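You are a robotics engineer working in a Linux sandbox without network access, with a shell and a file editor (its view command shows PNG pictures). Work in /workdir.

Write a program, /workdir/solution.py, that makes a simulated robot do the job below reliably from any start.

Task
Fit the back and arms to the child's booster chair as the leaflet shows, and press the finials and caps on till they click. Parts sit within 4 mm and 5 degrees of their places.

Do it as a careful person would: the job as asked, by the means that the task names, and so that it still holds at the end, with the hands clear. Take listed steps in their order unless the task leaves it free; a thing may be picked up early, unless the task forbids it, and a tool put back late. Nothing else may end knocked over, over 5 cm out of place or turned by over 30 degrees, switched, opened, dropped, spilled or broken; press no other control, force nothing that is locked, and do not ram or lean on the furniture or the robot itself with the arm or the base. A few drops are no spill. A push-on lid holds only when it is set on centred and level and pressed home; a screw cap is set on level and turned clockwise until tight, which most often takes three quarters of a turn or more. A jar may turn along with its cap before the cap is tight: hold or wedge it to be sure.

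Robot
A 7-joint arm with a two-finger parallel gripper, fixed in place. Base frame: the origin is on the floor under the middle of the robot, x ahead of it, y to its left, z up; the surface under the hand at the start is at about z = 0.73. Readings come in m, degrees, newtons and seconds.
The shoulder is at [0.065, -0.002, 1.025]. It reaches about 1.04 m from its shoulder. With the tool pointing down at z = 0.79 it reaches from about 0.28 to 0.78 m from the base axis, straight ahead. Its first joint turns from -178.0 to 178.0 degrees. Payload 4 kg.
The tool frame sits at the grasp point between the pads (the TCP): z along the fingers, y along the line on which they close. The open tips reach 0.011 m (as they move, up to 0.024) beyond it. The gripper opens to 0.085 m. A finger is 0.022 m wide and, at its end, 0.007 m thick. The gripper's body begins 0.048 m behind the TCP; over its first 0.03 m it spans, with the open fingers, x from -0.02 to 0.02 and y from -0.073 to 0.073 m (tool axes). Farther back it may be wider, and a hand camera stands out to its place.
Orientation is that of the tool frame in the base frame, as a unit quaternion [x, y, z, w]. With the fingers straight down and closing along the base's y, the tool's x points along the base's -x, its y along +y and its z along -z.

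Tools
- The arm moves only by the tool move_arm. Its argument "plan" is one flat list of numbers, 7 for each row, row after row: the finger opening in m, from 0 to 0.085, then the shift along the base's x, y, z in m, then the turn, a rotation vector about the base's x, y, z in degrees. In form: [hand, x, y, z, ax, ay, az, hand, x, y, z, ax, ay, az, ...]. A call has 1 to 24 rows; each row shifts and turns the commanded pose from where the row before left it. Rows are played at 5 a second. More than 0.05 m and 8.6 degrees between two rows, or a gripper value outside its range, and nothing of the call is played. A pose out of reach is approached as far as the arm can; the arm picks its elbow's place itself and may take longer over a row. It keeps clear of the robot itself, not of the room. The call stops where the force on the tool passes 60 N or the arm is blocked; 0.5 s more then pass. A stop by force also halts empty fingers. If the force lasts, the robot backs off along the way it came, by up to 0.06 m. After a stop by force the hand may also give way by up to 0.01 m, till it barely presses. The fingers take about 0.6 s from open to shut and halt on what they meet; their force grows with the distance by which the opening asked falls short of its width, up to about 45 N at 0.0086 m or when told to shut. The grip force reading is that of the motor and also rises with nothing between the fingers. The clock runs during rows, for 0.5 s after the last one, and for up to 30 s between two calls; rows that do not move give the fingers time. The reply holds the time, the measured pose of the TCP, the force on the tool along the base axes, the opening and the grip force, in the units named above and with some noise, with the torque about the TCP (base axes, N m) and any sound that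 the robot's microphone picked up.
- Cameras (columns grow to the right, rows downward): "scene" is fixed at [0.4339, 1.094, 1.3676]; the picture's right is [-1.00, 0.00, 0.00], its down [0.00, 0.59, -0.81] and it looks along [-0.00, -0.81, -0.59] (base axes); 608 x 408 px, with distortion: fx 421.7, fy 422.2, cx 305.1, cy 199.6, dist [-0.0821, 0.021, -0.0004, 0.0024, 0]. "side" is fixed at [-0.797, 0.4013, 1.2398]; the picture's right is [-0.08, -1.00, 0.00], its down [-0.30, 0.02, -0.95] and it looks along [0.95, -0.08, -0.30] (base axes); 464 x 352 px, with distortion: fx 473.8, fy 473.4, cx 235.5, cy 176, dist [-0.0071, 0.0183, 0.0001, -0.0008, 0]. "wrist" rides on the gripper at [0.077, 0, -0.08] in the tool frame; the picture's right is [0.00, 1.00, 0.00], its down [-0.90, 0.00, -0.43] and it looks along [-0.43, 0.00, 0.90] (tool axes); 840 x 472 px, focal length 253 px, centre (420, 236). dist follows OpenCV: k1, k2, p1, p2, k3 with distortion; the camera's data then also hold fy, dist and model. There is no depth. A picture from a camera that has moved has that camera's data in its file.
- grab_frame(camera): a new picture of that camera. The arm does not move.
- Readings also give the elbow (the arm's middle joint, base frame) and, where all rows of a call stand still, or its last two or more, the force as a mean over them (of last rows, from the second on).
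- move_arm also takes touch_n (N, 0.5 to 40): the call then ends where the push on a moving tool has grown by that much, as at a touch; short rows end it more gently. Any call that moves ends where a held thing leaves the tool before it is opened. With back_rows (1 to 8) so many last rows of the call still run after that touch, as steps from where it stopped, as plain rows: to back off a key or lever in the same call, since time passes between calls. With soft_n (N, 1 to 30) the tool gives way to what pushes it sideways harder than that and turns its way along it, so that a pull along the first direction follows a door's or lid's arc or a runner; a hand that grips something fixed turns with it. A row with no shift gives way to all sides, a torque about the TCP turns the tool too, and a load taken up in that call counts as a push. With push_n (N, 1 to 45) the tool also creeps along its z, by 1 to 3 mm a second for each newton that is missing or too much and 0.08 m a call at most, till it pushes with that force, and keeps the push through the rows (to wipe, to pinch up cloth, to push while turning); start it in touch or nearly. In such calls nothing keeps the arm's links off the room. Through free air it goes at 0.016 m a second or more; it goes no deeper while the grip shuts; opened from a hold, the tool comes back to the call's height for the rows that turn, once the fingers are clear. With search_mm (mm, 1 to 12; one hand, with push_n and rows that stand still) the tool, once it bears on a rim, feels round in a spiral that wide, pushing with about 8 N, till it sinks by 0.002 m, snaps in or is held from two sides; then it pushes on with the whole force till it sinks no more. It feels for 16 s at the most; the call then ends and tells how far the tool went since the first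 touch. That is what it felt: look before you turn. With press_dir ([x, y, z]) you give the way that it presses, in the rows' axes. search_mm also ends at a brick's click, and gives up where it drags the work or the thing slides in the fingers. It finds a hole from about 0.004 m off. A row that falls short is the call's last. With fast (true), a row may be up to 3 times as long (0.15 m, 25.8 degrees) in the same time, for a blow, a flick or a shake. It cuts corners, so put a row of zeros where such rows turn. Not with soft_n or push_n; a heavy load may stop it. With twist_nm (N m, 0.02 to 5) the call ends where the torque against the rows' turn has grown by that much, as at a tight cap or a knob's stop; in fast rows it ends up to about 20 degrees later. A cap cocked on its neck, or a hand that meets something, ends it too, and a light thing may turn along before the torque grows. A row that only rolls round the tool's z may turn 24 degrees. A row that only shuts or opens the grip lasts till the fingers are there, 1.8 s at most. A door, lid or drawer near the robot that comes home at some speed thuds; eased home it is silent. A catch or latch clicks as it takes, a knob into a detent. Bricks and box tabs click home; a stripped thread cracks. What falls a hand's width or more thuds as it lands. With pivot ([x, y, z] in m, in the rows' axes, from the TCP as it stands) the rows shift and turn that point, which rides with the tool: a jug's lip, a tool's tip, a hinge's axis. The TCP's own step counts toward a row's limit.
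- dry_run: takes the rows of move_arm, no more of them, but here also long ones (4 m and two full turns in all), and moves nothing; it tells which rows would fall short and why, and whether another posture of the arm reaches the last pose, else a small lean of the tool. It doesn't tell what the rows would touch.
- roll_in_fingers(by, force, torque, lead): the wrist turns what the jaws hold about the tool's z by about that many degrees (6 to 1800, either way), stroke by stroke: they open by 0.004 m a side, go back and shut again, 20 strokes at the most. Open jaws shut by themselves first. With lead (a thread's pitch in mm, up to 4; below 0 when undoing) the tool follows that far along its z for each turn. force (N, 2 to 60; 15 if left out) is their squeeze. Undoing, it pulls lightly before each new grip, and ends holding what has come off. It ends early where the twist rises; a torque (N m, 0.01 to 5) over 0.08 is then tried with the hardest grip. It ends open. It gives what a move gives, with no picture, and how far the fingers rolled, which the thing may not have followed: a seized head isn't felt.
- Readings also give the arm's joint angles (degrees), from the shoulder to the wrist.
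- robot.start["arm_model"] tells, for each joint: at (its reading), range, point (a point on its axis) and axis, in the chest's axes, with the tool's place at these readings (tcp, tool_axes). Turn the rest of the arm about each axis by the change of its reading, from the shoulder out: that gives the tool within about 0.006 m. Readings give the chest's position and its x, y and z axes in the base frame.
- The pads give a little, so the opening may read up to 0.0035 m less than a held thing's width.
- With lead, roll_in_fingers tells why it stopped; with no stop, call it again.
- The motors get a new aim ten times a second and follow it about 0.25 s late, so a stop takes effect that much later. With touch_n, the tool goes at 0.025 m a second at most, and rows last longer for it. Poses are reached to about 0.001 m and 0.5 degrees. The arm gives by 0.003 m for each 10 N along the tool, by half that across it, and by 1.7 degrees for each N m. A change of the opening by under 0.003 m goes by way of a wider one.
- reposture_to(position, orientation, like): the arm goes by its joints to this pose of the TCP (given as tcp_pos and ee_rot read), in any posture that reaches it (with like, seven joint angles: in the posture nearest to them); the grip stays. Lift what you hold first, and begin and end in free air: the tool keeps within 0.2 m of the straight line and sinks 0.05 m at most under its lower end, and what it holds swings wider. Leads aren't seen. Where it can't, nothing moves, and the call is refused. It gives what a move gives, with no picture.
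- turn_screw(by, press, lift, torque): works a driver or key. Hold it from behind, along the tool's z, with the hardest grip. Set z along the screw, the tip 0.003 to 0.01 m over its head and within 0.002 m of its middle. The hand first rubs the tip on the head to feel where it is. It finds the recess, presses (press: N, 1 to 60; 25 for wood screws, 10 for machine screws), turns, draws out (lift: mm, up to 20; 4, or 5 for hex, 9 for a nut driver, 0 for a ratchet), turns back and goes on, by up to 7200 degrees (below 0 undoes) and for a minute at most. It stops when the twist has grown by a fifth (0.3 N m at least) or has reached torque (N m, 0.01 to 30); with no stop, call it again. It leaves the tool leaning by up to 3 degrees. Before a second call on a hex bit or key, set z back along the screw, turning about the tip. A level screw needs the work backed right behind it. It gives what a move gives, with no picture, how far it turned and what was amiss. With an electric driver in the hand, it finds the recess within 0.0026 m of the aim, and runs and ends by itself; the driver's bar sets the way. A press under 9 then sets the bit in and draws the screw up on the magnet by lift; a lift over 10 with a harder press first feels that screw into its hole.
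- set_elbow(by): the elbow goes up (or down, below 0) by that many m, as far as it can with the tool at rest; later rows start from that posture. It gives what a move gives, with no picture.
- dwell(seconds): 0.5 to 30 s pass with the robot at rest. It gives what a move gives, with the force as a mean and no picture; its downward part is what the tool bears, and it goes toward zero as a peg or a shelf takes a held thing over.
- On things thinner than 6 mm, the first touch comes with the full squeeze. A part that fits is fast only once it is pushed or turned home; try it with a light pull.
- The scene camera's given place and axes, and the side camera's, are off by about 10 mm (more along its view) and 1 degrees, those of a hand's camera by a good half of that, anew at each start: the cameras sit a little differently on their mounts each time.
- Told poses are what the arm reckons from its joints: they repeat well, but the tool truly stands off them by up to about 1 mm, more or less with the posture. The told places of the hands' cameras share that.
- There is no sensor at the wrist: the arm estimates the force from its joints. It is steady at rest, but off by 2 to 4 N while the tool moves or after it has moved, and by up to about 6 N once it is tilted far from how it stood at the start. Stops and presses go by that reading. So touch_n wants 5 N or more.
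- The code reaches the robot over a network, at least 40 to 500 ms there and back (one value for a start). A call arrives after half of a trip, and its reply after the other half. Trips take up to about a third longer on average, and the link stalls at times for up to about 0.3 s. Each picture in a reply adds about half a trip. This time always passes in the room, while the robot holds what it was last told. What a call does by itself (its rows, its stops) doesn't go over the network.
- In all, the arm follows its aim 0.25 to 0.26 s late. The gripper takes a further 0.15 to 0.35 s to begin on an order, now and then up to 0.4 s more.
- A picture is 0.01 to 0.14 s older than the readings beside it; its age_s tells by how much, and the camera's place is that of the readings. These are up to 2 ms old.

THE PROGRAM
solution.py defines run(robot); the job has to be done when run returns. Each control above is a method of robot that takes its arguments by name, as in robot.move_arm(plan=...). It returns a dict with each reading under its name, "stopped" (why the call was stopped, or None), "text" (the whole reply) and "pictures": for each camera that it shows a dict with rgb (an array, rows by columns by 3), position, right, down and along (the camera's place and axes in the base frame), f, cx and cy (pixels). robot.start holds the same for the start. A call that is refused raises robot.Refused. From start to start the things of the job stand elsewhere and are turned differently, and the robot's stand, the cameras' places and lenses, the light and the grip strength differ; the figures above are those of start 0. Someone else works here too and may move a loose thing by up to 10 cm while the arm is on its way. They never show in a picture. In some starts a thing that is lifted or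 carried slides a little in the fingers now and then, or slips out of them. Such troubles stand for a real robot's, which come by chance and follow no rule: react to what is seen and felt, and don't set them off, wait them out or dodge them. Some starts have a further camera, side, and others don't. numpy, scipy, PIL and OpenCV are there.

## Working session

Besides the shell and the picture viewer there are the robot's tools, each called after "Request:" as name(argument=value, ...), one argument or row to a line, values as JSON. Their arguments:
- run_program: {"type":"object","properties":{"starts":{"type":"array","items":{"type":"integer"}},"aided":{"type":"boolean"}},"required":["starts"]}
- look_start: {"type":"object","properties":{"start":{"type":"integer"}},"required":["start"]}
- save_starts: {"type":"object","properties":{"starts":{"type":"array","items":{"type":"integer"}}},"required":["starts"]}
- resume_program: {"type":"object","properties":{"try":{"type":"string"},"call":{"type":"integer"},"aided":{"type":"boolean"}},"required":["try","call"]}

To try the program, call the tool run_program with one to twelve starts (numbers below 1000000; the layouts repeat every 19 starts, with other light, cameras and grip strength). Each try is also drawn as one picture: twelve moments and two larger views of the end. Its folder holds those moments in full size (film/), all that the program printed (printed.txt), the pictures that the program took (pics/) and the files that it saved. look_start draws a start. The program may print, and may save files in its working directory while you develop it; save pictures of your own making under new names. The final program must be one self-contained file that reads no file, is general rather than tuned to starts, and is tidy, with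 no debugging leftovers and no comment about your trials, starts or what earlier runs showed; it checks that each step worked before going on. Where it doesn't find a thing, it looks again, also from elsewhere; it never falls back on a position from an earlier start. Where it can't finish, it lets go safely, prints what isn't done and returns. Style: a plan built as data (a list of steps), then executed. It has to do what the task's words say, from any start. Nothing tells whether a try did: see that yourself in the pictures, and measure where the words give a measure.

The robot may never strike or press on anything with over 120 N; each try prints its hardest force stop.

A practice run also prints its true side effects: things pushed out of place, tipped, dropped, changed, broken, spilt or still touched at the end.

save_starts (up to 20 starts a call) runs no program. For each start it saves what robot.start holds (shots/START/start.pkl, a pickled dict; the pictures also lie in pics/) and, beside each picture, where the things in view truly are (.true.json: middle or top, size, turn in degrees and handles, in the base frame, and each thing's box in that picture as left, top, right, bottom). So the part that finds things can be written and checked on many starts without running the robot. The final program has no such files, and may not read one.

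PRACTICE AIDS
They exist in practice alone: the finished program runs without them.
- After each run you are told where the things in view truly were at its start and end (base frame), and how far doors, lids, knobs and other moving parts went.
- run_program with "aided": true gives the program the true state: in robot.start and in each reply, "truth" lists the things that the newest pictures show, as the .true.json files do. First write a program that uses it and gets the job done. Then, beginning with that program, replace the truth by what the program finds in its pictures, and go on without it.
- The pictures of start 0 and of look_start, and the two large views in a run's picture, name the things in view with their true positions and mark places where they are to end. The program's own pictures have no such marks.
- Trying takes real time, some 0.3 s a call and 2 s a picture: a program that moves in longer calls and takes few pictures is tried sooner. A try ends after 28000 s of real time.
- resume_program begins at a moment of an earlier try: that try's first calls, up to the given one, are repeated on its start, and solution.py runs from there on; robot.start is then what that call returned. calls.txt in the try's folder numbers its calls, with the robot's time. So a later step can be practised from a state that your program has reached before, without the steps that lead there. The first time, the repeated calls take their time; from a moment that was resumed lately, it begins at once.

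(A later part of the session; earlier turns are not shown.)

```bash
cd /workdir; cat src/h_job.py
```

```text
# --------------------------------------------------------------------------- the work

IN_FINGERS = np.array([0.001, 0.001, 0.0004, 1.2, 2.5, 1.0])

# Places to look from, as polar poses with the bearing counted from the seat's.
OVERVIEW = [(-20, 0.41, 1.08, 0, 15, 0), (-17, 0.55, 1.08, 0, 30, 0), (20, 0.55, 1.08, 0, 30, 0), (22, 0.41, 1.08, 0, 15, 0)]
LOOKOUTS = [OVERVIEW + [(0, 0.6, 1.05, -70, 0, 0)],
            [(side, 0.45, 1.03, 0, 0, 0) for side in (50, 25, 0, -20, -38)],
            [(side, 0.7, 1.06, 0, 25, 0) for side in (-22, -8, 8, 24, 40)]]

# Where to try next after a miss: offsets toward the camera and across (m).
PECKS = np.array([(0, 0), (0, 0), (-2, 0), (2, 0), (-1, 1.8), (1, -1.8), (1, 1.8), (-1, -1.8), (-4, 0), (4, 0),
                  (-3, 1.8), (3, -1.8), (3, 1.8), (-3, -1.8), (0, 3.6), (0, -3.6)]) * MM


class Fitter:
    def __init__(self, robot):
        self.robot, self.arm, self.world = robot, Arm(robot), World()
        self.kin, self.planner = self.arm.kin, Planner(self.world, self.arm.kin)

    @property
    def held(self):
        return next(iter(self.world.guests(self.arm)), None)

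    def look(self):
        return View(self.arm.picture(), self.world.mount, self.arm.pose, self.arm.gap)

    def travel(self, goal, opening=None):
        arm, held = self.arm, self.held
        arm.raise_elbow()
        opening = arm.opening if opening is None else opening
        body = [hand_balls(arm.gap), held.place.carry(held.kind.balls) if held else hand_balls(opening)]
        rows = Route(self.world, self.kin, arm.aim, goal, np.vstack(body), [held]).rows
        arm.opening = opening
        arm.move(*rows)

    # ---- finding things

    def survey(self):
        """Finds the seat, the table round it and all the parts."""
        arm, world, kin = self.arm, self.world, self.kin
        views = [View(picture, *((world.mount, arm.pose, arm.gap) if name == "wrist" else ()))
                 for name, picture in self.robot.start["pictures"].items()]
        found = []
        for view in views:
            chart = Chart([view], kin.shoulder, 0.95, 0.008)
            found += chart.search(*SEAT.rests[0][:2], SEAT_TOP, abs(apart(chart.xy, kin.shoulder) - 0.65) < 0.3, 1)
        seat = max(found, key=lambda f: f[0])[1].p
        out, radius = kin.outward(seat), min(apart(seat, kin.shoulder) - 0.03, 0.61)
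        arm.face(out)
        views = []
        arm.opening = 0.0
        for side, *polar in OVERVIEW + [(0, radius, 1.01, -70, 0, 0)]:
            arm.move(kin.pose([out + side, *polar]))
            views.append(self.look())
        if not (world.find_seat(Chart(views[1:3], seat, 0.2, 0.005)) and world.calibrate(views)):
            raise Trouble("the seat was not found")
        if not world.find_rack(Chart(views, world.seat.pose.p, 0.52, 0.004)):
            raise Trouble("the rack was not found")
        world.ground = Ground(views, world.things, kin.shoulder)
        self.travel(kin.pose([out, radius + 0.03, 0.91, 60, 0, 0]), 0.085)
        views.append(self.look())
        world.calibrate(views)
        world.take_stock(views)
        world.ground = Ground(views, world.things, kin.shoulder)
        if world.missing():
            self.search(LOOKOUTS[1:])

    def views_from(self, poses):
        """Pictures from those of the poses that the hand can get to."""
        views = []
        for pose in poses:
            if self.kin.slack(pose) > 0 and self.world.clearance(pose.carry(hand_balls(0.0))) > 0.02:
                self.travel(pose, 0.0)
                views.append(self.look())
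        return views

    def search(self, lookouts=LOOKOUTS):
        """Looks over the table again, from more places for as long as a part is missing."""
        for polars in lookouts:
            out = self.kin.outward(self.world.seat.pose.p)
            views = self.views_from(self.kin.pose(np.add(polars, [out, 0, 0, 0, 0, 0])))
            if views:
                self.world.take_stock(views)
            if not self.world.missing():
                return

    def check_seat(self, view):
        """Puts the seat's place right; gives its pose as this view has it."""
        seat = self.world.seat
        fit = self.world.fit_chair(view)
        if fit.support < 0.4:
            raise Trouble("the seat is not where it was")
        seat.put(Pose.flat(at_height(fit.pose.p, SEAT_TOP), fit.pose.yaw))
        return fit.pose

    # ---- taking and setting down

    def approach(self, thing, grasp, opening):
        """Brings the open hand over the thing, looks where it is now and comes down to the grasp."""
        arm, world = self.arm, self.world
        tool = thing.pose * grasp
        over = max(thing.bounds()[1][2], SEAT_TOP + 0.012) + 0.012 + fingertip(opening) - tool.p[2]
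        self.travel(tool.raised(over), opening)
        view = self.look()
        if thing.host is world.rack:
            world.fit_rack([view], 0.004)
        fit = world.fit(thing, [view], LEANING if thing.host else SLIDE)
        if fit.support < (0.15 if thing.host else 0.4):
            raise Trouble(f"the {thing.kind.name} is not where it was")
        thing.put(fit.pose, thing.host)
        tool = fit.pose * grasp
        if arm.feel(tool.raised(over - 0.004), tool, step=0.005) and arm.pose.p[2] > tool.p[2] + 0.003:
            raise Trouble(f"the hand met something on its way to the {thing.kind.name}")

    def take(self, choice):
        arm, thing = self.arm, choice.thing
        self.approach(thing, choice.grasp, choice.grip.opening)
        arm.grip(0.0)
        if abs(arm.gap - choice.grip.width) > 0.0035:
            raise Trouble(f"the {thing.kind.name} is not between the fingers")
        thing.put(arm.pose * choice.hold.inverse(), arm)
        arm.laden = True
        arm.move(arm.aim.raised(0.04), step=0.014)

    def let_go(self, host=None):
        arm, held = self.arm, self.held
        held.put(held.pose, host)
        arm.grip(arm.gap + 0.018)
        arm.move(arm.aim.raised(max(held.bounds()[1][2] + 0.008 + fingertip(arm.opening) - arm.aim.p[2], 0.03)), step=0.02)

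    def set_down(self, choice):
        """Sets the held part down on the table."""
        tool = choice.target * self.held.place.inverse()
        self.travel(tool.raised(0.03))
        self.arm.feel(tool.raised(-0.003))
        thing = self.held
        self.let_go()
        thing.put(choice.target)

    def pull(self, choice):
        """Draws a thing over the table with two fingers hooked behind it."""
        arm, thing = self.arm, choice.thing
        shift = choice.target.p - thing.pose.p
        self.approach(thing, choice.grasp, HOOK_OPENING)
        start, slack = arm.aim, 0.008 * unit(shift)
        hooked = start.shifted(slack - 0.006 * UP * (choice.grasp.p[2] > 0))
        arm.feel(hooked, hooked.shifted(shift), newtons=35.0, step=0.005)
        thing.put(thing.pose.shifted((arm.pose.p - hooked.p) * [1, 1, 0]))
        arm.feel(Pose(at_height(arm.aim.p - slack, start.p[2] + 0.006), start.R), newtons=30.0)
        arm.play(arm.rows_through([arm.aim.raised(0.045)], 0.02, 8.5))
        self.search()

    def rearrange(self, thing, target, ghosts=()):
        """Moves a part to where it is handier for its way to the target, and clear of the ghosts."""
        picks = self.planner.picks(thing, rough=True)
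        with self.world.imagining(list(ghosts)):
            choice = self.planner.parking(thing, picks, target)
        if choice.cost < np.inf:
            self.take(choice)
            self.set_down(choice)
        elif (choice := self.planner.pulling(thing, 0.1)).cost < np.inf:
            self.pull(choice)
        elif apart(thing.pose.p, self.kin.shoulder) < apart(self.world.seat.pose.p, self.kin.shoulder) or not self.draw_seat(0.06):
            raise Trouble(f"there is no way to take the {thing.kind.name}")

    def draw_seat(self, length):
        """Pulls the seat nearer by up to this length, after clearing its way; False if there is no room for that."""
        world, seat = self.world, self.world.seat
        for _ in range(8):
            choice = self.planner.pulling(seat, length)
            if choice.cost == np.inf:
                return False
            ghosts = [Thing(SEAT, Pose(p, seat.pose.R)) for p in np.linspace(seat.pose.p, choice.target.p, 3)[1:]]
            ghosts += [Thing(kind, choice.target * place) for kind, place in CHAIR if kind not in KNOBS]
            for thing in world.spare():
                gaps = [(host.distance(thing.balls[:, :3]) - thing.balls[:, 3]).min() for host in (seat, *ghosts[:2])]
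                if thing.host is None and min(gaps[1:]) < min(gaps[0] - 0.002, 0.015):
                    self.rearrange(thing, choice.target * next(place for kind, place in CHAIR if kind is thing.kind), ghosts)
                    break
            else:
                self.pull(choice)
                return True
        raise Trouble("the way of the seat does not come clear")

    def draw_seat_near(self):
        for _ in range(4):
            length = self.planner.too_far()
            if not length or not self.draw_seat(length + 0.015):
                return

    def lay_out(self):
        """Moves the parts that the hand could not get at once the chair has grown beside them."""
        world, seat = self.world, self.world.seat
        for _ in range(10):
            for thing in [t for t in world.spare() if t.host is None]:
                first = [kind for kind, _ in CHAIR].index(thing.kind)
                ghosts = [Thing(kind, seat.pose * place) for kind, place in CHAIR[:first + thing.kind.round + 1]
                          if kind is not thing.kind]
                with world.imagining(ghosts):
                    handy = any(costs.min() < 9 for _, costs, *_ in self.planner.picks(thing, rough=True))
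                if not handy:
                    self.rearrange(thing, seat.pose * CHAIR[first][1], ghosts)
                    break
            else:
                return

    # ---- fitting

    def tool_for(self, pose):
        """The tool pose that brings the held part to this pose; a round one may keep its spin."""
        held = self.held
        now = self.arm.aim * held.place
        R = turn_onto(now.R[:, 2], pose.R[:, 2]) @ now.R if held.kind.round else pose.R
        return Pose(pose.p, R) * held.place.inverse()

    def check_held(self, view, floor):
        """Puts right how the part sits in the fingers, in which it may have swung or slid down."""
        held, pads = self.held, self.arm.pose.nudged([0, 0, 0.016, 0, 0, 0])
        changes = [(0, 0), (0, 3), (0, -3), (0, 7), (0, -7)] + [(slide, 0) for slide in (10, 14, 18) if held.kind in PEGS]
        fits = [Fit(held.kind, held.pose.turned(turn(swing * pads.R[:, 1]), pads.p).raised(-slide * MM), [view],
                    IN_FINGERS * [1, 1, 3 if slide else 1, 1, 1, 1], 0.004, self.world.hiders(held), floor,
                    frame=pads, shade=held.kind.shade) for slide, swing in changes]
        fit = max(fits, key=lambda fit: fit.support + fit.ends + 0.35 * (fit is fits[0]))
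        if fit.support > 0.25:
            held.put(fit.pose, self.arm)
        return fit

    def lower(self, place):
        """Brings the held part down into its place on the seat, lining it up stage by stage."""
        arm, held = self.arm, self.held
        stages, stage, misses = [*held.kind.stages, -0.003], 0, 0
        while misses < len(PECKS):
            view = self.look()
            target = self.check_seat(view) * place
            self.check_held(view, target.p[2] + 0.002)
            target = target.shifted(turn([0, 0, bearing(arm.aim.R[:, 1]) + 90]) @ [*PECKS[misses], 0])
            over = self.tool_for(target.raised(held.pose.p[2] - target.p[2] if misses else stages[stage]))
            touched = arm.feel(over, over, self.tool_for(target.raised(stages[stage + 1])))
            lift = held.pose.p[2] - target.p[2]
            if lift < (0.01 if held.kind in PEGS else 0.006):
                return
            if touched:
                misses += 1
                if held.kind in PEGS and lift > stages[-2]:
                    held.put(held.pose.raised(stages[-2] - 0.004 - lift), arm)
                    stage = len(stages) - 2
                arm.move(arm.aim.raised(0.004))
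            else:
                stage += 1
        raise Trouble(f"the {held.kind.name} does not go into its place")

    def press(self, thing, clicks):
        """Presses the held part home; a knob that has not clicked by then is pressed with the shut fingers."""
        arm = self.arm
        for newtons in (10.0, 18.0):
            arm.feel(arm.aim.raised(-0.006), newtons=newtons, step=0.002)
            if thing.kind not in KNOBS or arm.clicks > clicks:
                return self.let_go(self.world.seat)
        self.let_go(self.world.seat)
        top = thing.pose([0, 0, thing.kind.solids[0].z[-1]])
        tool = Pose(top - fingertip(0.0) * arm.aim.R[:, 2], arm.aim.R)
        arm.grip(0.0)
        arm.feel(tool.raised(0.008), tool.raised(-0.02), newtons=35.0)
        arm.move(tool.raised(0.03), step=0.02)
        if arm.clicks == clicks:
            raise Trouble(f"the {thing.kind.name} did not click")

    def verify(self, thing, place):
        view = self.look()
        target = self.check_seat(view) * place
        thing.put(target, self.world.seat)
        fit = self.world.fit(thing, [view], np.array([0.002, 0.002, 0.003, 2, 2, 2]), 0.004, shade=thing.kind.shade)
        thing.fitted = True
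        return fit

    def fit(self, kind, place):
        """Fetches a part of this kind and fits it at its place on the seat."""
        world, seat = self.world, self.world.seat
        for _ in range(5):
            if not world.spare(kind):
                raise Trouble(f"no {kind.name} was found")
            choice = cheapest(self.planner.direct(thing, seat.pose * place) for thing in world.spare(kind))
            if choice.cost < 20:
                break
            self.rearrange(min(world.spare(kind), key=lambda thing: apart(thing.pose.p, self.kin.shoulder)), seat.pose * place)
        else:
            raise Trouble(f"there is no way to bring the {kind.name} to its place")
        self.take(choice)
        thing = choice.thing
        self.travel(choice.target.raised(kind.stages[0]) * thing.place.inverse())
        clicks = self.arm.clicks
        self.lower(seat.pose.inverse() * choice.target)
        self.press(thing, clicks)
        self.verify(thing, place)

    def recover(self):
        """Empties and frees the hand after some trouble, and takes stock anew."""
        arm, held = self.arm, self.held
        if held and arm.gap > 0.003:
            raise Trouble("the hand is not free")
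        if held:
            self.world.things.remove(held)
        arm.grip(arm.opening if arm.opening else arm.gap + 0.018)
        arm.move(arm.aim.raised(np.clip(0.85 - arm.aim.p[2], 0.0, 0.06)), step=0.02)
        self.search()


Step = namedtuple("Step", "words action arguments", defaults=[()])
PLAN = [Step("find the parts", Fitter.survey),
        Step("draw the seat within reach", Fitter.draw_seat_near),
        Step("lay the parts out within reach", Fitter.lay_out),
        *[Step(f"fit the {kind.name} at {place.p[0] / MM:.0f} mm", Fitter.fit, (kind, place)) for kind, place in CHAIR]]


def attempt(fitter, step):
    for tries_left in (2, 1, 0):
        try:
            return step.action(fitter, *step.arguments)
        except Trouble as trouble:
            print(f"Trying to {step.words}: {trouble}.")
            if not tries_left:
                raise
            fitter.recover()


def run(robot):
    fitter = Fitter(robot)
    for step in PLAN:
        attempt(fitter, step)
```

```bash
cd /workdir; cat w/tail.py w/lib.py w/build.sh w/ed.py w/pv2.py w/pegbench.py w/pegset.py w/plan_t.py
```

```text
# ======================= DEV TAIL (not part of the final program) =======================
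import pickle, time as _time, traceback, os
np.set_printoptions(suppress=True, linewidth=200)
KINDS = {k.name: k for k in list(globals().values()) if isinstance(k, Kind)}
class Dev:
    calls = 0; pics = []; states = []; f = None; job = None; t = 0.0
def dlog(*a):
    print(f"[{Dev.calls:3d} {Dev.t:5.1f}]", *a, file=Dev.f, flush=True)
def mm(v): return np.round(np.asarray(v) * 1000, 1)
def dpose(a, b):
    """b relative to a, in a's axes: mm and degrees"""
    return np.r_[mm(a.local(b.p)), np.round(turn_between(a.R, b.R) @ a.R, 1)]
def snapshot(job):
    w = job.world; T = w.things
    host = lambda t: None if t.host is None else 'arm' if t.host is job.arm else T.index(t.host)
    d = dict(kin=job.kin.__dict__, mount=w.mount, aim=(job.arm.aim.p, job.arm.aim.R), opening=job.arm.opening, call=Dev.calls,
             tool=(job.arm.pose.p, job.arm.pose.R), gap=job.arm.gap,
             things=[(t.kind.name, t.place.p, t.place.R, host(t), {k: v for k, v in t.__dict__.items() if isinstance(v, (bool, int, float, str))}) for t in T])
    return d
def restore(job, d, ground):
    w = job.world; w.mount = d['mount']; w.things[:] = [Thing(KINDS[n], Pose(p, R)) for n, p, R, h, x in d['things']]
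    for t, (n, p, R, h, x) in zip(w.things, d['things']):
        t.host = None if h is None else job.arm if h == 'arm' else w.things[h]; t.__dict__.update(x)
    w.seat = next(iter(w.all(SEAT)), None); w.rack = next(iter(w.all(RACK)), None)
    job.arm.laden = job.held is not None
    if ground:
        G = w.ground = Ground.__new__(Ground); G.wall, G.edge, G.clutter, c = ground; G.chart = Chart([], c + 0.7, 0.7, 0.004)
    job.arm.aim = Pose(*d['aim']); job.arm.opening = d['opening']
def dump():
    G = Dev.job.world.ground
    pickle.dump(dict(pics=Dev.pics, states=Dev.states, ground=G and (G.wall, G.edge, G.clutter, G.chart.corner)), open('dev.pkl', 'wb'))
class Spy:
    def __init__(s, robot): s.r = robot; s.start = robot.start; s.Refused = robot.Refused
    def __getattr__(s, name):
        def call(**k):
            Dev.calls += 1
            r = getattr(s.r, name)(**k); Dev.t = r.get('time', Dev.t)
            if name == 'grab_frame':
                Dev.pics.append(dict(cam={a: b for a, b in r['pictures'][k['camera']].items() if a != 'rgb'}, camera=k['camera'], state=snapshot(Dev.job),
                                     png=cv2.imencode('.png', np.asarray(r['pictures'][k['camera']]['rgb']))[1], truth=r.get('truth'),
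                                     tool=(r.get('tcp_pos'), r.get('ee_rot'), r.get('finger_gap'))))
                dlog('PIC', len(Dev.pics) - 1, k['camera'])
            else:
                ex = [l.replace('the force on the tool changed by as much as was asked', 'TOUCH')[:140] for l in r['text'].splitlines() if not l.startswith(('time', 'tcp', 'ee_', 'force', 'wrist_t', 'finger', 'joint', 'elbow', 'chest', 'mean'))]
                o = {a: b for a, b in k.items() if a not in ('plan', 'position', 'orientation', 'like')}
                P = Pose(r['tcp_pos'], Rotation.from_quat(r['ee_rot']).as_matrix())
                dlog(' ', name[:4], len(k.get('plan', [])) // 7, o or '', np.round(Dev.job.kin.polar(P), 4)[1:3], np.round(Dev.job.kin.polar(P)[[0, 3, 4, 5]]).astype(int), 'F', r['force'], 'T', r['wrist_torque'], 'gap', mm(r['finger_gap']), *ex)
            return r
        return call
_Fit = Fit.__init__
def _fit(self, kind, guess, views, *a, **k):
    _Fit(self, kind, guess, views, *a, **k)
    if Dev.f and len(views) == 1 and Dev.job.world.ground and not Dev.quiet and not k.get('frame'):
        dlog('    fit', getattr(kind, 'name', 'chair'), 'held' if k.get('frame') else '', f"sup {self.support:.2f} n {self.count}", dpose(guess, self.pose), f"lean {self.pose.lean:.1f}")
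Fit.__init__ = _fit; Dev.quiet = False
def _hush(cls, name):
    f = getattr(cls, name)
    def g(*a, **k):
        was, Dev.quiet = Dev.quiet, True
        try: r = f(*a, **k)
        finally: Dev.quiet = was
        if not was: dlog('   ', name, r if not isinstance(r, Pose) else np.round(r.p, 3))
        return r
    setattr(cls, name, g)
for _n in ('fit_rack', 'find_loose', 'find_rack', 'find_seat'): _hush(World, _n)
_ch = Fitter.check_held
def _check_held(self, *a, **k):
    t = self.held; before = t.pose; fit = _ch(self, *a, **k); pads = self.arm.pose.nudged([0, 0, 0.014, 0, 0, 0]); g = before.local(pads.p)
    dlog('    held', t.kind.name, f"sup {fit.support:.2f} ends {fit.ends:.2f} n {fit.count} pads", mm((t.pose(g) - pads.p) @ pads.R), 'origin', mm((t.pose.p - before.p) @ pads.R), np.round(turn_between(before.R, t.pose.R) @ pads.R, 1), f"lean {t.pose.lean:.1f} z {t.pose.p[2]:.4f}")
    T = Dev.pics[-1]['truth']
    if T and (S := [u for u in T if 'seat' in u['name']]):
        c = t.pose((t.kind.balls[:, :3].min(0) + t.kind.balls[:, :3].max(0)) / 2); off = self.world.seat.pose.p - 0.017 * UP - S[0]['centre']
        u = min(T, key=lambda u: norm(u['centre'] + off - c)); dlog('       true-held', mm((u['centre'] + off - c) @ pads.R), 'tilt', u['tilt'])
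    return fit
Fitter.check_held = _check_held
def _trace(name):
    f = getattr(Fitter, name)
    def g(self, *a, **k):
        show = lambda x: x.name if isinstance(x, Kind) else x.kind.name if isinstance(x, Thing) else f"cost {x.cost:.1f} {x.thing.kind.name}" if isinstance(x, Choice) else '' if isinstance(x, (Pose, View, list)) else x
        Dev.states.append(dict(name=name, step=Dev.step, **snapshot(self)))
        dlog('==', name, f"(state {len(Dev.states) - 1})", *map(show, a))
        try: return f(self, *a, **k)
        except Trouble as e: dlog('!! ', name, e); raise
    setattr(Fitter, name, g)
for _n in ('survey', 'fit', 'take', 'lower', 'press', 'let_go', 'verify', 'pull', 'rearrange', 'search', 'recover', 'inspect', 'draw_seat_near', 'lay_out', 'set_down'):
    if hasattr(Fitter, _n): _trace(_n)
def begin(robot, resume=None):
    Dev.f = open('dev.txt', 'w'); Dev.step = 0
    if resume:
        D = pickle.load(open(f'/workdir/runs/{resume[0]}/dev.pkl', 'rb')); d = D['states'][resume[1]]
        Kinematics.__init__ = lambda s, st: s.__dict__.update(d['kin']); Dev.calls = d['call']; Dev.step = d['step']
    Dev.job = job = Fitter(Spy(robot))
    if resume: restore(job, d, D['ground'])
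    return job
def dev_run(robot, resume=None, last=99):
    job = begin(robot, resume)
    try:
        for Dev.step in range(Dev.step, min(len(PLAN), last + 1)):
            attempt(job, PLAN[Dev.step]._replace(action=getattr(Fitter, PLAN[Dev.step].action.__name__)))
        print('finished', Dev.t)
    except Exception as e:
        dlog(traceback.format_exc()); print('failed at step', Dev.step, Dev.t, repr(e))
    finally: dump()
import sys,glob,pickle,json,os,time
sys.path.insert(0,'/workdir/w')
from mont import mont
from truth import truth,start
SRC=sorted(glob.glob('/workdir/src/*.py'))
import numpy as np; np.set_printoptions(suppress=True,linewidth=170)
for _f in SRC: exec(compile(open(_f).read(),_f,'exec'))
def mkview(l,mount=np.zeros(6)):
    v=View(l['pic'],mount,Pose(l['p'],l['R']),l['gap']); v.rgb=l['pic']['rgb']; v.name=l['name']; v.gap=l['gap']; return v
def load(f): return pickle.load(open(f,'rb'))
def survey(s,mount=np.zeros(6)):
    D=load(sorted(glob.glob(f'/workdir/runs/0[01][08]_start{s}/log.pkl'))[-1])
    return {l['name']:mkview(l,mount) for l in D['log']},D['start']
SV=[12,13,7,8,9,11,14,15,16,2,5,17]
def tr(s,n): return [t for t in truth(s%19) if n in t['name']]
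def draw(view,items,k=3,pad=20,box=None,size=None,mask=True):
    """items: (kind,pose)"""
    E=[]
    for kind,pose in items:
        P,n,t=kind.edges(pose.local(view.pose.p)); E.append(view.pixels(pose(P)))
    E=np.vstack(E); H,W=view.rgb.shape[:2]
    if box is None:
        I=E[(E[:,0]>0)&(E[:,0]<W)&(E[:,1]>0)&(E[:,1]<H)]
        if not len(I): I=np.array([[0,0],[W,H]])
        box=(max(int(I[:,0].min()-pad),0),max(int(I[:,1].min()-pad),0),min(int(I[:,0].max()+pad),W),min(int(I[:,1].max()+pad),H))
    if size: k=min(size[0]/(box[2]-box[0]),size[1]/(box[3]-box[1]))
    im=view.rgb[box[1]:box[3],box[0]:box[2],::-1].copy()
    if mask: im[view.free[box[1]:box[3],box[0]:box[2]]<0.5,0]|=64
    im=cv2.resize(im,None,fx=k,fy=k,interpolation=cv2.INTER_CUBIC)
    for p in (E-box[:2]+0.5)*k-0.5:
        if abs(p).max()<1e4: cv2.circle(im,(int(p[0]*16),int(p[1]*16)),14,(0,255,0),-1,cv2.LINE_AA,4)
    return im
def world_of(s):
    d=load('/workdir/w/worlds.pkl')[s]; K=Kinematics.__new__(Kinematics); K.__dict__.update(d['K']); W=World(); kinds={k.name:k for k in globals().values() if isinstance(k,Kind)}
    for n,p,R,h in d['things']:
        t=Thing(kinds[n],Pose(p,R),W.rack if h else None); W.things.append(t)
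        if n=='seat': W.seat=t
        if n=='rack': W.rack=t
    G=W.ground=Ground.__new__(Ground); G.wall,G.edge,G.clutter,c=d['ground']; G.chart=Chart([],c+0.7,0.7,0.004)
    return W,K
KINDS={k.name:k for k in list(globals().values()) if isinstance(k,Kind)}
class FakeArm: pass
def dev(run):
    f=glob.glob(f'/workdir/runs/{run}/dev.pkl'); assert len(f)==1,f
    return load(f[0])
def devworld(D,d):
    W=World(); W.mount=d['mount']; A=FakeArm(); A.pose=Pose(*d['tool']); A.gap=d['gap']; W.arm=A
    W.things=[Thing(KINDS[n],Pose(p,R)) for n,p,R,h,x in d['things']]
    for t,(n,p,R,h,x) in zip(W.things,d['things']): t.host=None if h is None else A if h=='arm' else W.things[h]; t.__dict__.update(x)
    W.seat=next(iter(W.all(SEAT)),None); W.rack=next(iter(W.all(RACK)),None); W.held=next(iter(W.guests(A)),None)
    if D['ground']:
        G=W.ground=Ground.__new__(Ground); G.wall,G.edge,G.clutter,c=D['ground']; G.chart=Chart([],c+0.7,0.7,0.004)
    W.kin=Kinematics.__new__(Kinematics); W.kin.__dict__.update(d['kin'])
    return W
def devview(D,i,mount=None):
    P=D['pics'][i]; pic=dict(P['cam'],rgb=cv2.imdecode(P['png'],1)); W=devworld(D,P['state'])
    if P['tool'][0] is not None: W.arm.pose=Pose(P['tool'][0],Rotation.from_quat(P['tool'][1]).as_matrix())
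    v=View(pic,W.mount if mount is None else mount,W.arm.pose,W.arm.gap) if P['camera']=='wrist' else View(pic)
    v.rgb=pic['rgb']; return v,W
#!/bin/bash
# usage: build.sh 'python for run(robot) body'
cd /workdir; cat src/*.py w/tail.py > solution.py
if [ -f "$1" ]; then cat "$1" >> solution.py; else printf 'def run(robot):\n    %s\n' "${1:-dev_run(robot)}" >> solution.py; fi
python3 -c "import runpy; runpy.run_path('solution.py')" && wc -l src/*.py | tail -1
def sub(f,a,b,n=1):
    f='/workdir/'+f; s=open(f).read(); assert s.count(a)>=1,(f,a); open(f,'w').write(s.replace(a,b) if n==0 else s.replace(a,b,n))
def cut(f,a,b,new):
    f='/workdir/'+f; s=open(f).read(); i=s.index(a); j=s.index(b,i) if b else len(s); open(f,'w').write(s[:i]+new+s[j:])
A,B,C,D,E,F,G,H=['src/'+n+'.py' for n in 'a_core b_shapes c_parts d_view e_arm f_world g_plan h_job'.split()]
from pv import *
class Foot:
    def __init__(s,kind,tint): s.kind,s.tint=kind,tint
    def edges(s,eye):
        p,n=s.kind.solids[0].edges(eye); keep=(p[:,2]<0.035)&(n@heading(bearing(eye))>0.55)
        return p[keep],n[keep],np.tile(s.tint,(keep.sum(),1))
K3={BACK_POST:withmarks(BACK_POST,[Arc(75,11.9,DARK),Arc(75,7.6,LIGHT)]),ARM_POST:ARM_POST,SPINDLE:SPINDLE}
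def make2(shade=1.0,c0=0.35,doubt=IN_FINGERS,reach=0.003,swings=(0,2.5,-2.5,5,-5,8,-8),bonus=3.0,tint=LIGHT,fine=0.004):
    def fn(v,kind,place):
        pose=v.tool*place; pads=v.tool.nudged([0,0,0.016,0,0,0])
        changes=[(0,s) for s in swings]+[(s,0) for s in (12,)]
        fits=[Fit(K3[kind],pose.turned(turn(sw*pads.R[:,1]),pads.p).raised(-sl*MM),[v],doubt*[1,1,6 if sl else 1,1,1,1],reach,v.hid,v.hole.p[2]+0.002,frame=pads,shade=shade) for sl,sw in changes]
        f=max(fits,key=lambda f:(f.support-c0)*f.count+bonus*(f is fits[0])); v.fit=f
        v.fine=g=Fit(Foot(kind,tint),f.pose,[v],np.array([0,0,0,0,2,0]),fine,v.hid,0,frame=pads)
        return v.tool.inverse()*g.pose
    return fn
if __name__=='__main__':
    res=bench(make2(),'foot',True); pickle.dump({k:(p.p,p.R) for k,p in res.items()},open(f'res.pkl','wb'))
    for kn in ('back post','arm post','spindle'):
        print(kn,[round(float((v.fine.pose(FOOT)-v.fit.pose(FOOT))@v.tool.R[:,0]*1000),1) for r,k,p,vs in S if k==kn for v in vs[1:2]])
from lib import *
def data():
    out=[]
    for r,k,p,seq in load('/workdir/w/pegset.pkl'):
        vs=[]
        for d,poses,hid,n,m in seq:
            v=View.__new__(View); v.__dict__.update(d); v.dist=None
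            for a,q in poses.items(): setattr(v,a,Pose(*q))
            v.slopes=[cv2.Sobel(np.log(v.colour+0.15),cv2.CV_32F,*e,ksize=1)/2 for e in ((1,0),(0,1))]
            v.hid,v.next,v.miss=hid,Pose(*n),m; vs.append(v)
        out.append((r,k,Pose(*p),vs))
    return out
S=data()
def old(v,kind,place):
    pose=v.tool*place; pads=v.tool.nudged([0,0,0.016,0,0,0])
    changes=[(0,0),(0,3),(0,-3),(0,7),(0,-7)]+[(s,0) for s in (10,14,18)]
    fits=[Fit(kind,pose.turned(turn(sw*pads.R[:,1]),pads.p).raised(-sl*MM),[v],IN_FINGERS*[1,1,3 if sl else 1,1,1,1],0.004,v.hid,v.hole.p[2]+0.002,frame=pads,shade=kind.shade) for sl,sw in changes]
    f=max(fits,key=lambda f:f.support+f.ends+0.35*(f is fits[0]))
    return v.tool.inverse()*f.pose if f.support>0.25 else place
FOOT=np.array([0,0,-.02])
def bench(fn,name='',verbose=False,kinds=None):
    rng=np.random.default_rng(0); R={}; t=time.time(); res={}
    for i,(r,kn,p0,vs) in enumerate(S):
        if kinds and kn not in kinds: continue
        kind=KINDS[kn]; a=R.setdefault(kn,dict(c=[],hit=[],miss=[],tr=[])); pl=p0; out=[]
        for j,v in enumerate(vs):
            pl=fn(v,kind,pl); res[i,j]=pl
            up=v.hole.R[:,2]; X=unit(np.cross(v.tool.R[:,1],up)); X=X*np.sign(X@v.tool.R[:,0]); ax=np.array([X,np.cross(up,X)])
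            e=ax@((v.next*pl)(FOOT)-v.hole.p-0*up)*1000
            if v.miss is not None and not(j==len(vs)-1 and v.miss): a['miss' if v.miss else 'hit'].append(e); out.append(f"{'x' if v.miss else 'O'}({e[0]:.1f},{e[1]:.1f})")
            if j==0: first=pl
            if j==1:
                piv=np.array([0,0,.016]); q=fn(v,kind,p0.turned(turn([rng.normal()*.2,rng.normal()*.8,0]),piv)); a['c'].append((q(FOOT)-first(FOOT))[:2]*1000)
            seat=[u for u in v.truth if 'seat' in u['name']]
            if seat:
                c=(v.tool*pl)([0,0,(kind.solids[0].z[-1]-.02)/2]); off=v.seat.p-0.017*UP-seat[0]['centre']
                u=min(v.truth,key=lambda u:norm(u['centre']+off-c)); a['tr'].append(ax@(c-u['centre']-off)*1000)
        if verbose: print(i,r[-7:],kn[:5],' '.join(out))
    for kn,a in R.items():
        c,h,m,tr=(np.array(a[k]).reshape(-1,2) for k in ('c','hit','miss','tr'))
        print(f"{name:8s}{kn:10s} cons {np.sqrt((c**2).mean(0)).round(2)} hit mean {h.mean(0).round(1)} sd {h.std(0).round(1)} | |miss| q25/50 {np.percentile(norm(m),[25,50]).round(1)} | true mean {tr.mean(0).round(1)} sd {tr.std(0).round(2)} max {abs(tr).max():.1f}")
    print(f'   {time.time()-t:.0f}s'); return res
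if __name__=='__main__':
    bench(lambda v,k,p:p,'blind'); bench(old,'old',True)
from held_v import *
def pegset(runs):
    """per insertion: kind, list of (view, world, next tool pose, missed)"""
    for run in runs:
        D=dev(run); T=open(f'/workdir/runs/{run}/dev.txt').read().splitlines()
        L=[i for i,s in enumerate(D['states']) if s['name']=='lower']
        P0=D['pics'][0]; cam=lambda P:Pose(P['cam']['position'],Rotation.from_matrix(np.column_stack([P['cam'][q] for q in ('right','down','along')])).as_matrix())
        Cs=[Pose(*P['state']['tool']).inverse()*cam(P) for P in D['pics']]
        C=Pose(np.median([c.p for c in Cs],0),Rotation.from_matrix([c.R for c in Cs]).mean().as_matrix())
        for nth,i in enumerate(L):
            W0=devworld(D,D['states'][i])
            if W0.held.kind not in PEGS: continue
            ks=pics_after(run,'lower',nth); seq=[]; done=i+1<len(D['states']) and D['states'][i+1]['name']=='press'
            for j,k in enumerate(ks):
                v,W=devview(D,k); W.arm.pose=v.tool=v.told*C.inverse(); v.truth=D['pics'][k]['truth']; v.C=C
                last=j==len(ks)-1
                nxt=Pose(*(D['states'][i+1]['tool'] if last and done else D['pics'][min(k+1,len(D['pics'])-1)]['state']['tool']))
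                hole=min((p for kd,p in CHAIR if kd in PEGS),key=lambda p:apart((W.seat.pose*p).p,W0.held.pose.p))
                fit=W.fit_chair(v); v.hole=fit.pose*hole; v.seat=fit.pose
                b=np.s_[60:420,340:500]; v.colour,v.free,v.rgb=v.colour[b].copy(),v.free[b].copy(),v.rgb[b].copy(); v.slopes=[s[b].copy() for s in v.slopes]; v.middle=v.middle-[340,60]; W.ground=None
                seq.append((v,W,nxt,None if j==0 else not(last and done)))
            yield run,W0.held.kind,W0.held.place,seq
RUNS=[f'021_start{s}' for s in (12,2,60,54,58,5,9,42)]+['018_start13','018_start9','018_start2']
if __name__=='__main__':
    S=list(pegset(RUNS)); print(len(S),sum(len(s[3]) for s in S))
    flat=[(r,k.name,(p.p,p.R),[(dict(colour=v.colour,free=v.free,rgb=v.rgb,middle=v.middle,focal=v.focal,truth=v.truth),{a:(getattr(v,a).p,getattr(v,a).R) for a in ('pose','told','tool','hole','seat')},W.hiders(W.held),(n.p,n.R),m) for v,W,n,m in seq]) for r,k,p,seq in S]
    pickle.dump(flat,open('pegset.pkl','wb'))
    for r in RUNS:
        C=[s[3][0][0].C for s in S if s[0]==r][0]; print(r,(C.p*1000).round(2),Rotation.from_matrix(C.R).as_euler('xyz',degrees=True).round(2),[s[3][0][1].mount for s in S if s[0]==r][0].round(4))
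from lib import *
from maps import wmap
class Sim(Fitter):
    def __init__(s,W,K):
        s.world,s.kin,s.planner=W,K,Planner(W,K); s.log=[]
    def take(s,c): s.log.append(f'take {c.thing.kind.name} {c.cost:.0f} {np.round(s.kin.polar(c.thing.pose*c.grasp)[[3,4,5]])}')
    def set_down(s,c): c.thing.put(c.target)
    def pull(s,c):
        s.log.append(f'pull {c.thing.kind.name} {norm(c.target.p-c.thing.pose.p)*1000:.0f} pitch {s.kin.polar(c.thing.pose*c.grasp)[4]:.0f} z{c.grasp.p[2]*1000:.0f} c{c.cost:.1f}'); c.thing.put(c.target)
    def fit(s,kind,place):
        W=s.world
        if not W.spare(kind): return
        for _ in range(5):
            c=cheapest(s.planner.direct(t,W.seat.pose*place) for t in W.spare(kind))
            if c.cost<20: break
            s.rearrange(min(W.spare(kind),key=lambda t:apart(t.pose.p,s.kin.shoulder)),W.seat.pose*place)
        s.costs.append(round(float(c.cost),1)); c.thing.put(c.target,W.seat); c.thing.fitted=True
if __name__=='__main__':
  ims=[]
  for n in [int(a) for a in sys.argv[1:]] or range(19):
    W,K=world_of(n); S=Sim(W,K); S.costs=[]; t=time.time()
    try:
        S.draw_seat_near(); S.lay_out(); ims.append(wmap(W,K,S=390,title=str(n))); t1=time.time()-t
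        for k,p in CHAIR: S.fit(k,p)
    except Trouble as e: S.log.append('!!'+str(e)); t1=0
    print(n,f'{t1:.0f}s {time.time()-t:.0f}s',S.costs,'; '.join(S.log),flush=True)
  ims+=[ims[0]*0]*(-len(ims)%5)
  cv2.imwrite('/workdir/w/o.png',np.vstack([np.hstack(ims[i:i+5]) for i in range(0,len(ims),5)]))
```

```bash
cd /workdir; cat w/pv.py w/held_v.py w/misses.py; ls runs | tail -30; ls runs/021_start54 runs/021_start54/film
```

```text
from pegbench import *
class Arc:
    def __init__(s,z,r,tint,span=75): s.z,s.r,s.tint,s.span=z*MM,r*MM,tint,span
    def edges(s,eye):
        out=heading(np.arange(-s.span,s.span+1,7.5)+bearing(eye)); p=out*s.r+s.z*UP
        return p,rim_edges(p,out,eye)
def withmarks(kind,marks):
    k=Kind(kind.name,kind.solids,marks); return k
K2={BACK_POST:withmarks(BACK_POST,[Arc(75,11.9,DARK),Arc(75,7.6,LIGHT),Arc(151,7.6,DARK,45),Arc(151,5,LIGHT,45)]),ARM_POST:withmarks(ARM_POST,[]),SPINDLE:withmarks(SPINDLE,[])}
def make(shade,marks=True,c0=0.35,doubt=IN_FINGERS,reach=0.003,swings=(0,2.5,-2.5,5,-5,8,-8),bonus=2.0):
    def fn(v,kind,place):
        k=K2[kind] if marks else kind
        pose=v.tool*place; pads=v.tool.nudged([0,0,0.016,0,0,0])
        changes=[(0,s) for s in swings]+[(s,0) for s in (12,)]
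        fits=[Fit(k,pose.turned(turn(sw*pads.R[:,1]),pads.p).raised(-sl*MM),[v],doubt*[1,1,6 if sl else 1,1,1,1],reach,v.hid,v.hole.p[2]+0.002,frame=pads,shade=shade) for sl,sw in changes]
        f=max(fits,key=lambda f:(f.support-c0)*f.count+bonus*(f is fits[0])); v.fit=f
        return v.tool.inverse()*f.pose
    return fn
def show(res,items,k=4,kinds=K2):
    ims=[]
    for i,j in items:
        r,kn,p0,vs=S[i]; v=vs[j]; kind=kinds[KINDS[kn]]; pose=v.tool*res[i,j]
        pts,n,t,px=v.outline(kind,pose,v.hid,v.hole.p[2]+.002); c=v.pixels(pose([0,0,-.02])); x0,y0=int(c[0]-22),max(int(c[1]-16),0)
        im=cv2.resize(v.rgb[y0:y0+250,x0:x0+44,::-1],None,fx=k,fy=k,interpolation=cv2.INTER_CUBIC); im=np.pad(im,((0,250*k-im.shape[0]),(0,0),(0,0)))
        ring=v.pixels(v.hole(heading(np.arange(0,360,20.))*(.006 if kn=='spindle' else .0075)))
        for P,col in ((px,(0,255,0)),(ring,(0,0,255))):
            for p in (P-[x0,y0]+.5)*k-.5: cv2.circle(im,(int(p[0]*16),int(p[1]*16)),16,col,-1,cv2.LINE_AA,4)
        cv2.putText(im,f'{i}.{j}',(2,14),0,.5,(255,255,0),1); ims.append(im)
    cv2.imwrite('/workdir/w/o.png',np.hstack(ims))
if __name__=='__main__':
    for sh in eval(sys.argv[1]): res=bench(make(sh),f'sh{sh}'); pickle.dump({k:(p.p,p.R) for k,p in res.items()},open(f'res{sh}.pkl','wb'))
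from lib import *
def pics_after(run,word,nth=0):
    L=open(glob.glob(f'/workdir/runs/{run}/dev.txt')[0]).read().splitlines(); idx=[i for i,l in enumerate(L) if '== '+word in l][nth]; out=[]
    for l in L[idx+1:]:
        if '== ' in l or '!!' in l: break
        if 'PIC' in l: out.append(int(l.split('PIC')[1].split()[0]))
    return out
if __name__=='__main__':
    ims=[]
    for run,nth,ks in (('021_start12',0,(0,1)),('021_start2',0,(0,1)),('021_start60',6,(0,1))):
        D=dev(run); P=pics_after(run,'lower',nth)
        for k in ks:
            v,W=devview(D,P[k]); _,W2=devview(D,P[k]+1); h=W.held; h.place=W2.held.place
            box=(340,200,500,420)
            a=cv2.resize(v.rgb[box[1]:box[3],box[0]:box[2],::-1],None,fx=2,fy=2,interpolation=cv2.INTER_CUBIC)
            ims.append(np.vstack([a,draw(v,[(h.kind,h.pose),(SEAT,W.seat.pose)],k=2,box=box,mask=False)]))
    cv2.imwrite('o.png',np.hstack(ims))
import sys,glob,re,collections
for pat in sys.argv[1:]:
  for f in sorted(glob.glob(f'/workdir/runs/{pat}*/dev.txt')):
    out=[];inl=False
    for l in open(f):
        m=re.search(r'== fit \(state \d+\) (.*?) *$',l)
        if m: kind=m.group(1)
        if '== lower' in l: inl=True; out.append([kind,0,0]); continue
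        if inl and ('== ' in l or '!!' in l):
            inl=False
            if '!!' in l: out[-1][2]='!'
        if inl and 'TOUCH' in l: out[-1][1]+=1
    txt=open(f).read()
    print(f.split('/')[-2],' '.join(f"{k.replace(' ','')[:5]}{n}{x or ''}" for k,n,x in out),'| thuds',txt.count('thud'),'| t',re.findall(r'\[ *\d+ +([\d.]+)\]',txt)[-1])
018_start13
018_start2
018_start5
018_start9
019_start19
019_start20
019_start22
019_start25
019_start26
019_start27
019_start29
019_start31
019_start34
019_start35
019_start36
019_start37
020_start12
020_start2
020_start42
020_start5
020_start54
020_start9
021_start12
021_start2
021_start42
021_start5
021_start54
021_start58
021_start60
021_start9
runs/021_start54:
calls.txt
dev.pkl
dev.txt
film
film.png
pics
printed.txt
solution.py

runs/021_start54/film:
00_0s.png
01_30s.png
02_60s.png
03_84s.png
04_113s.png
05_144s.png
06_191s.png
07_240s.png
08_301s.png
09_374s.png
10_467s.png
11_557s.png
```

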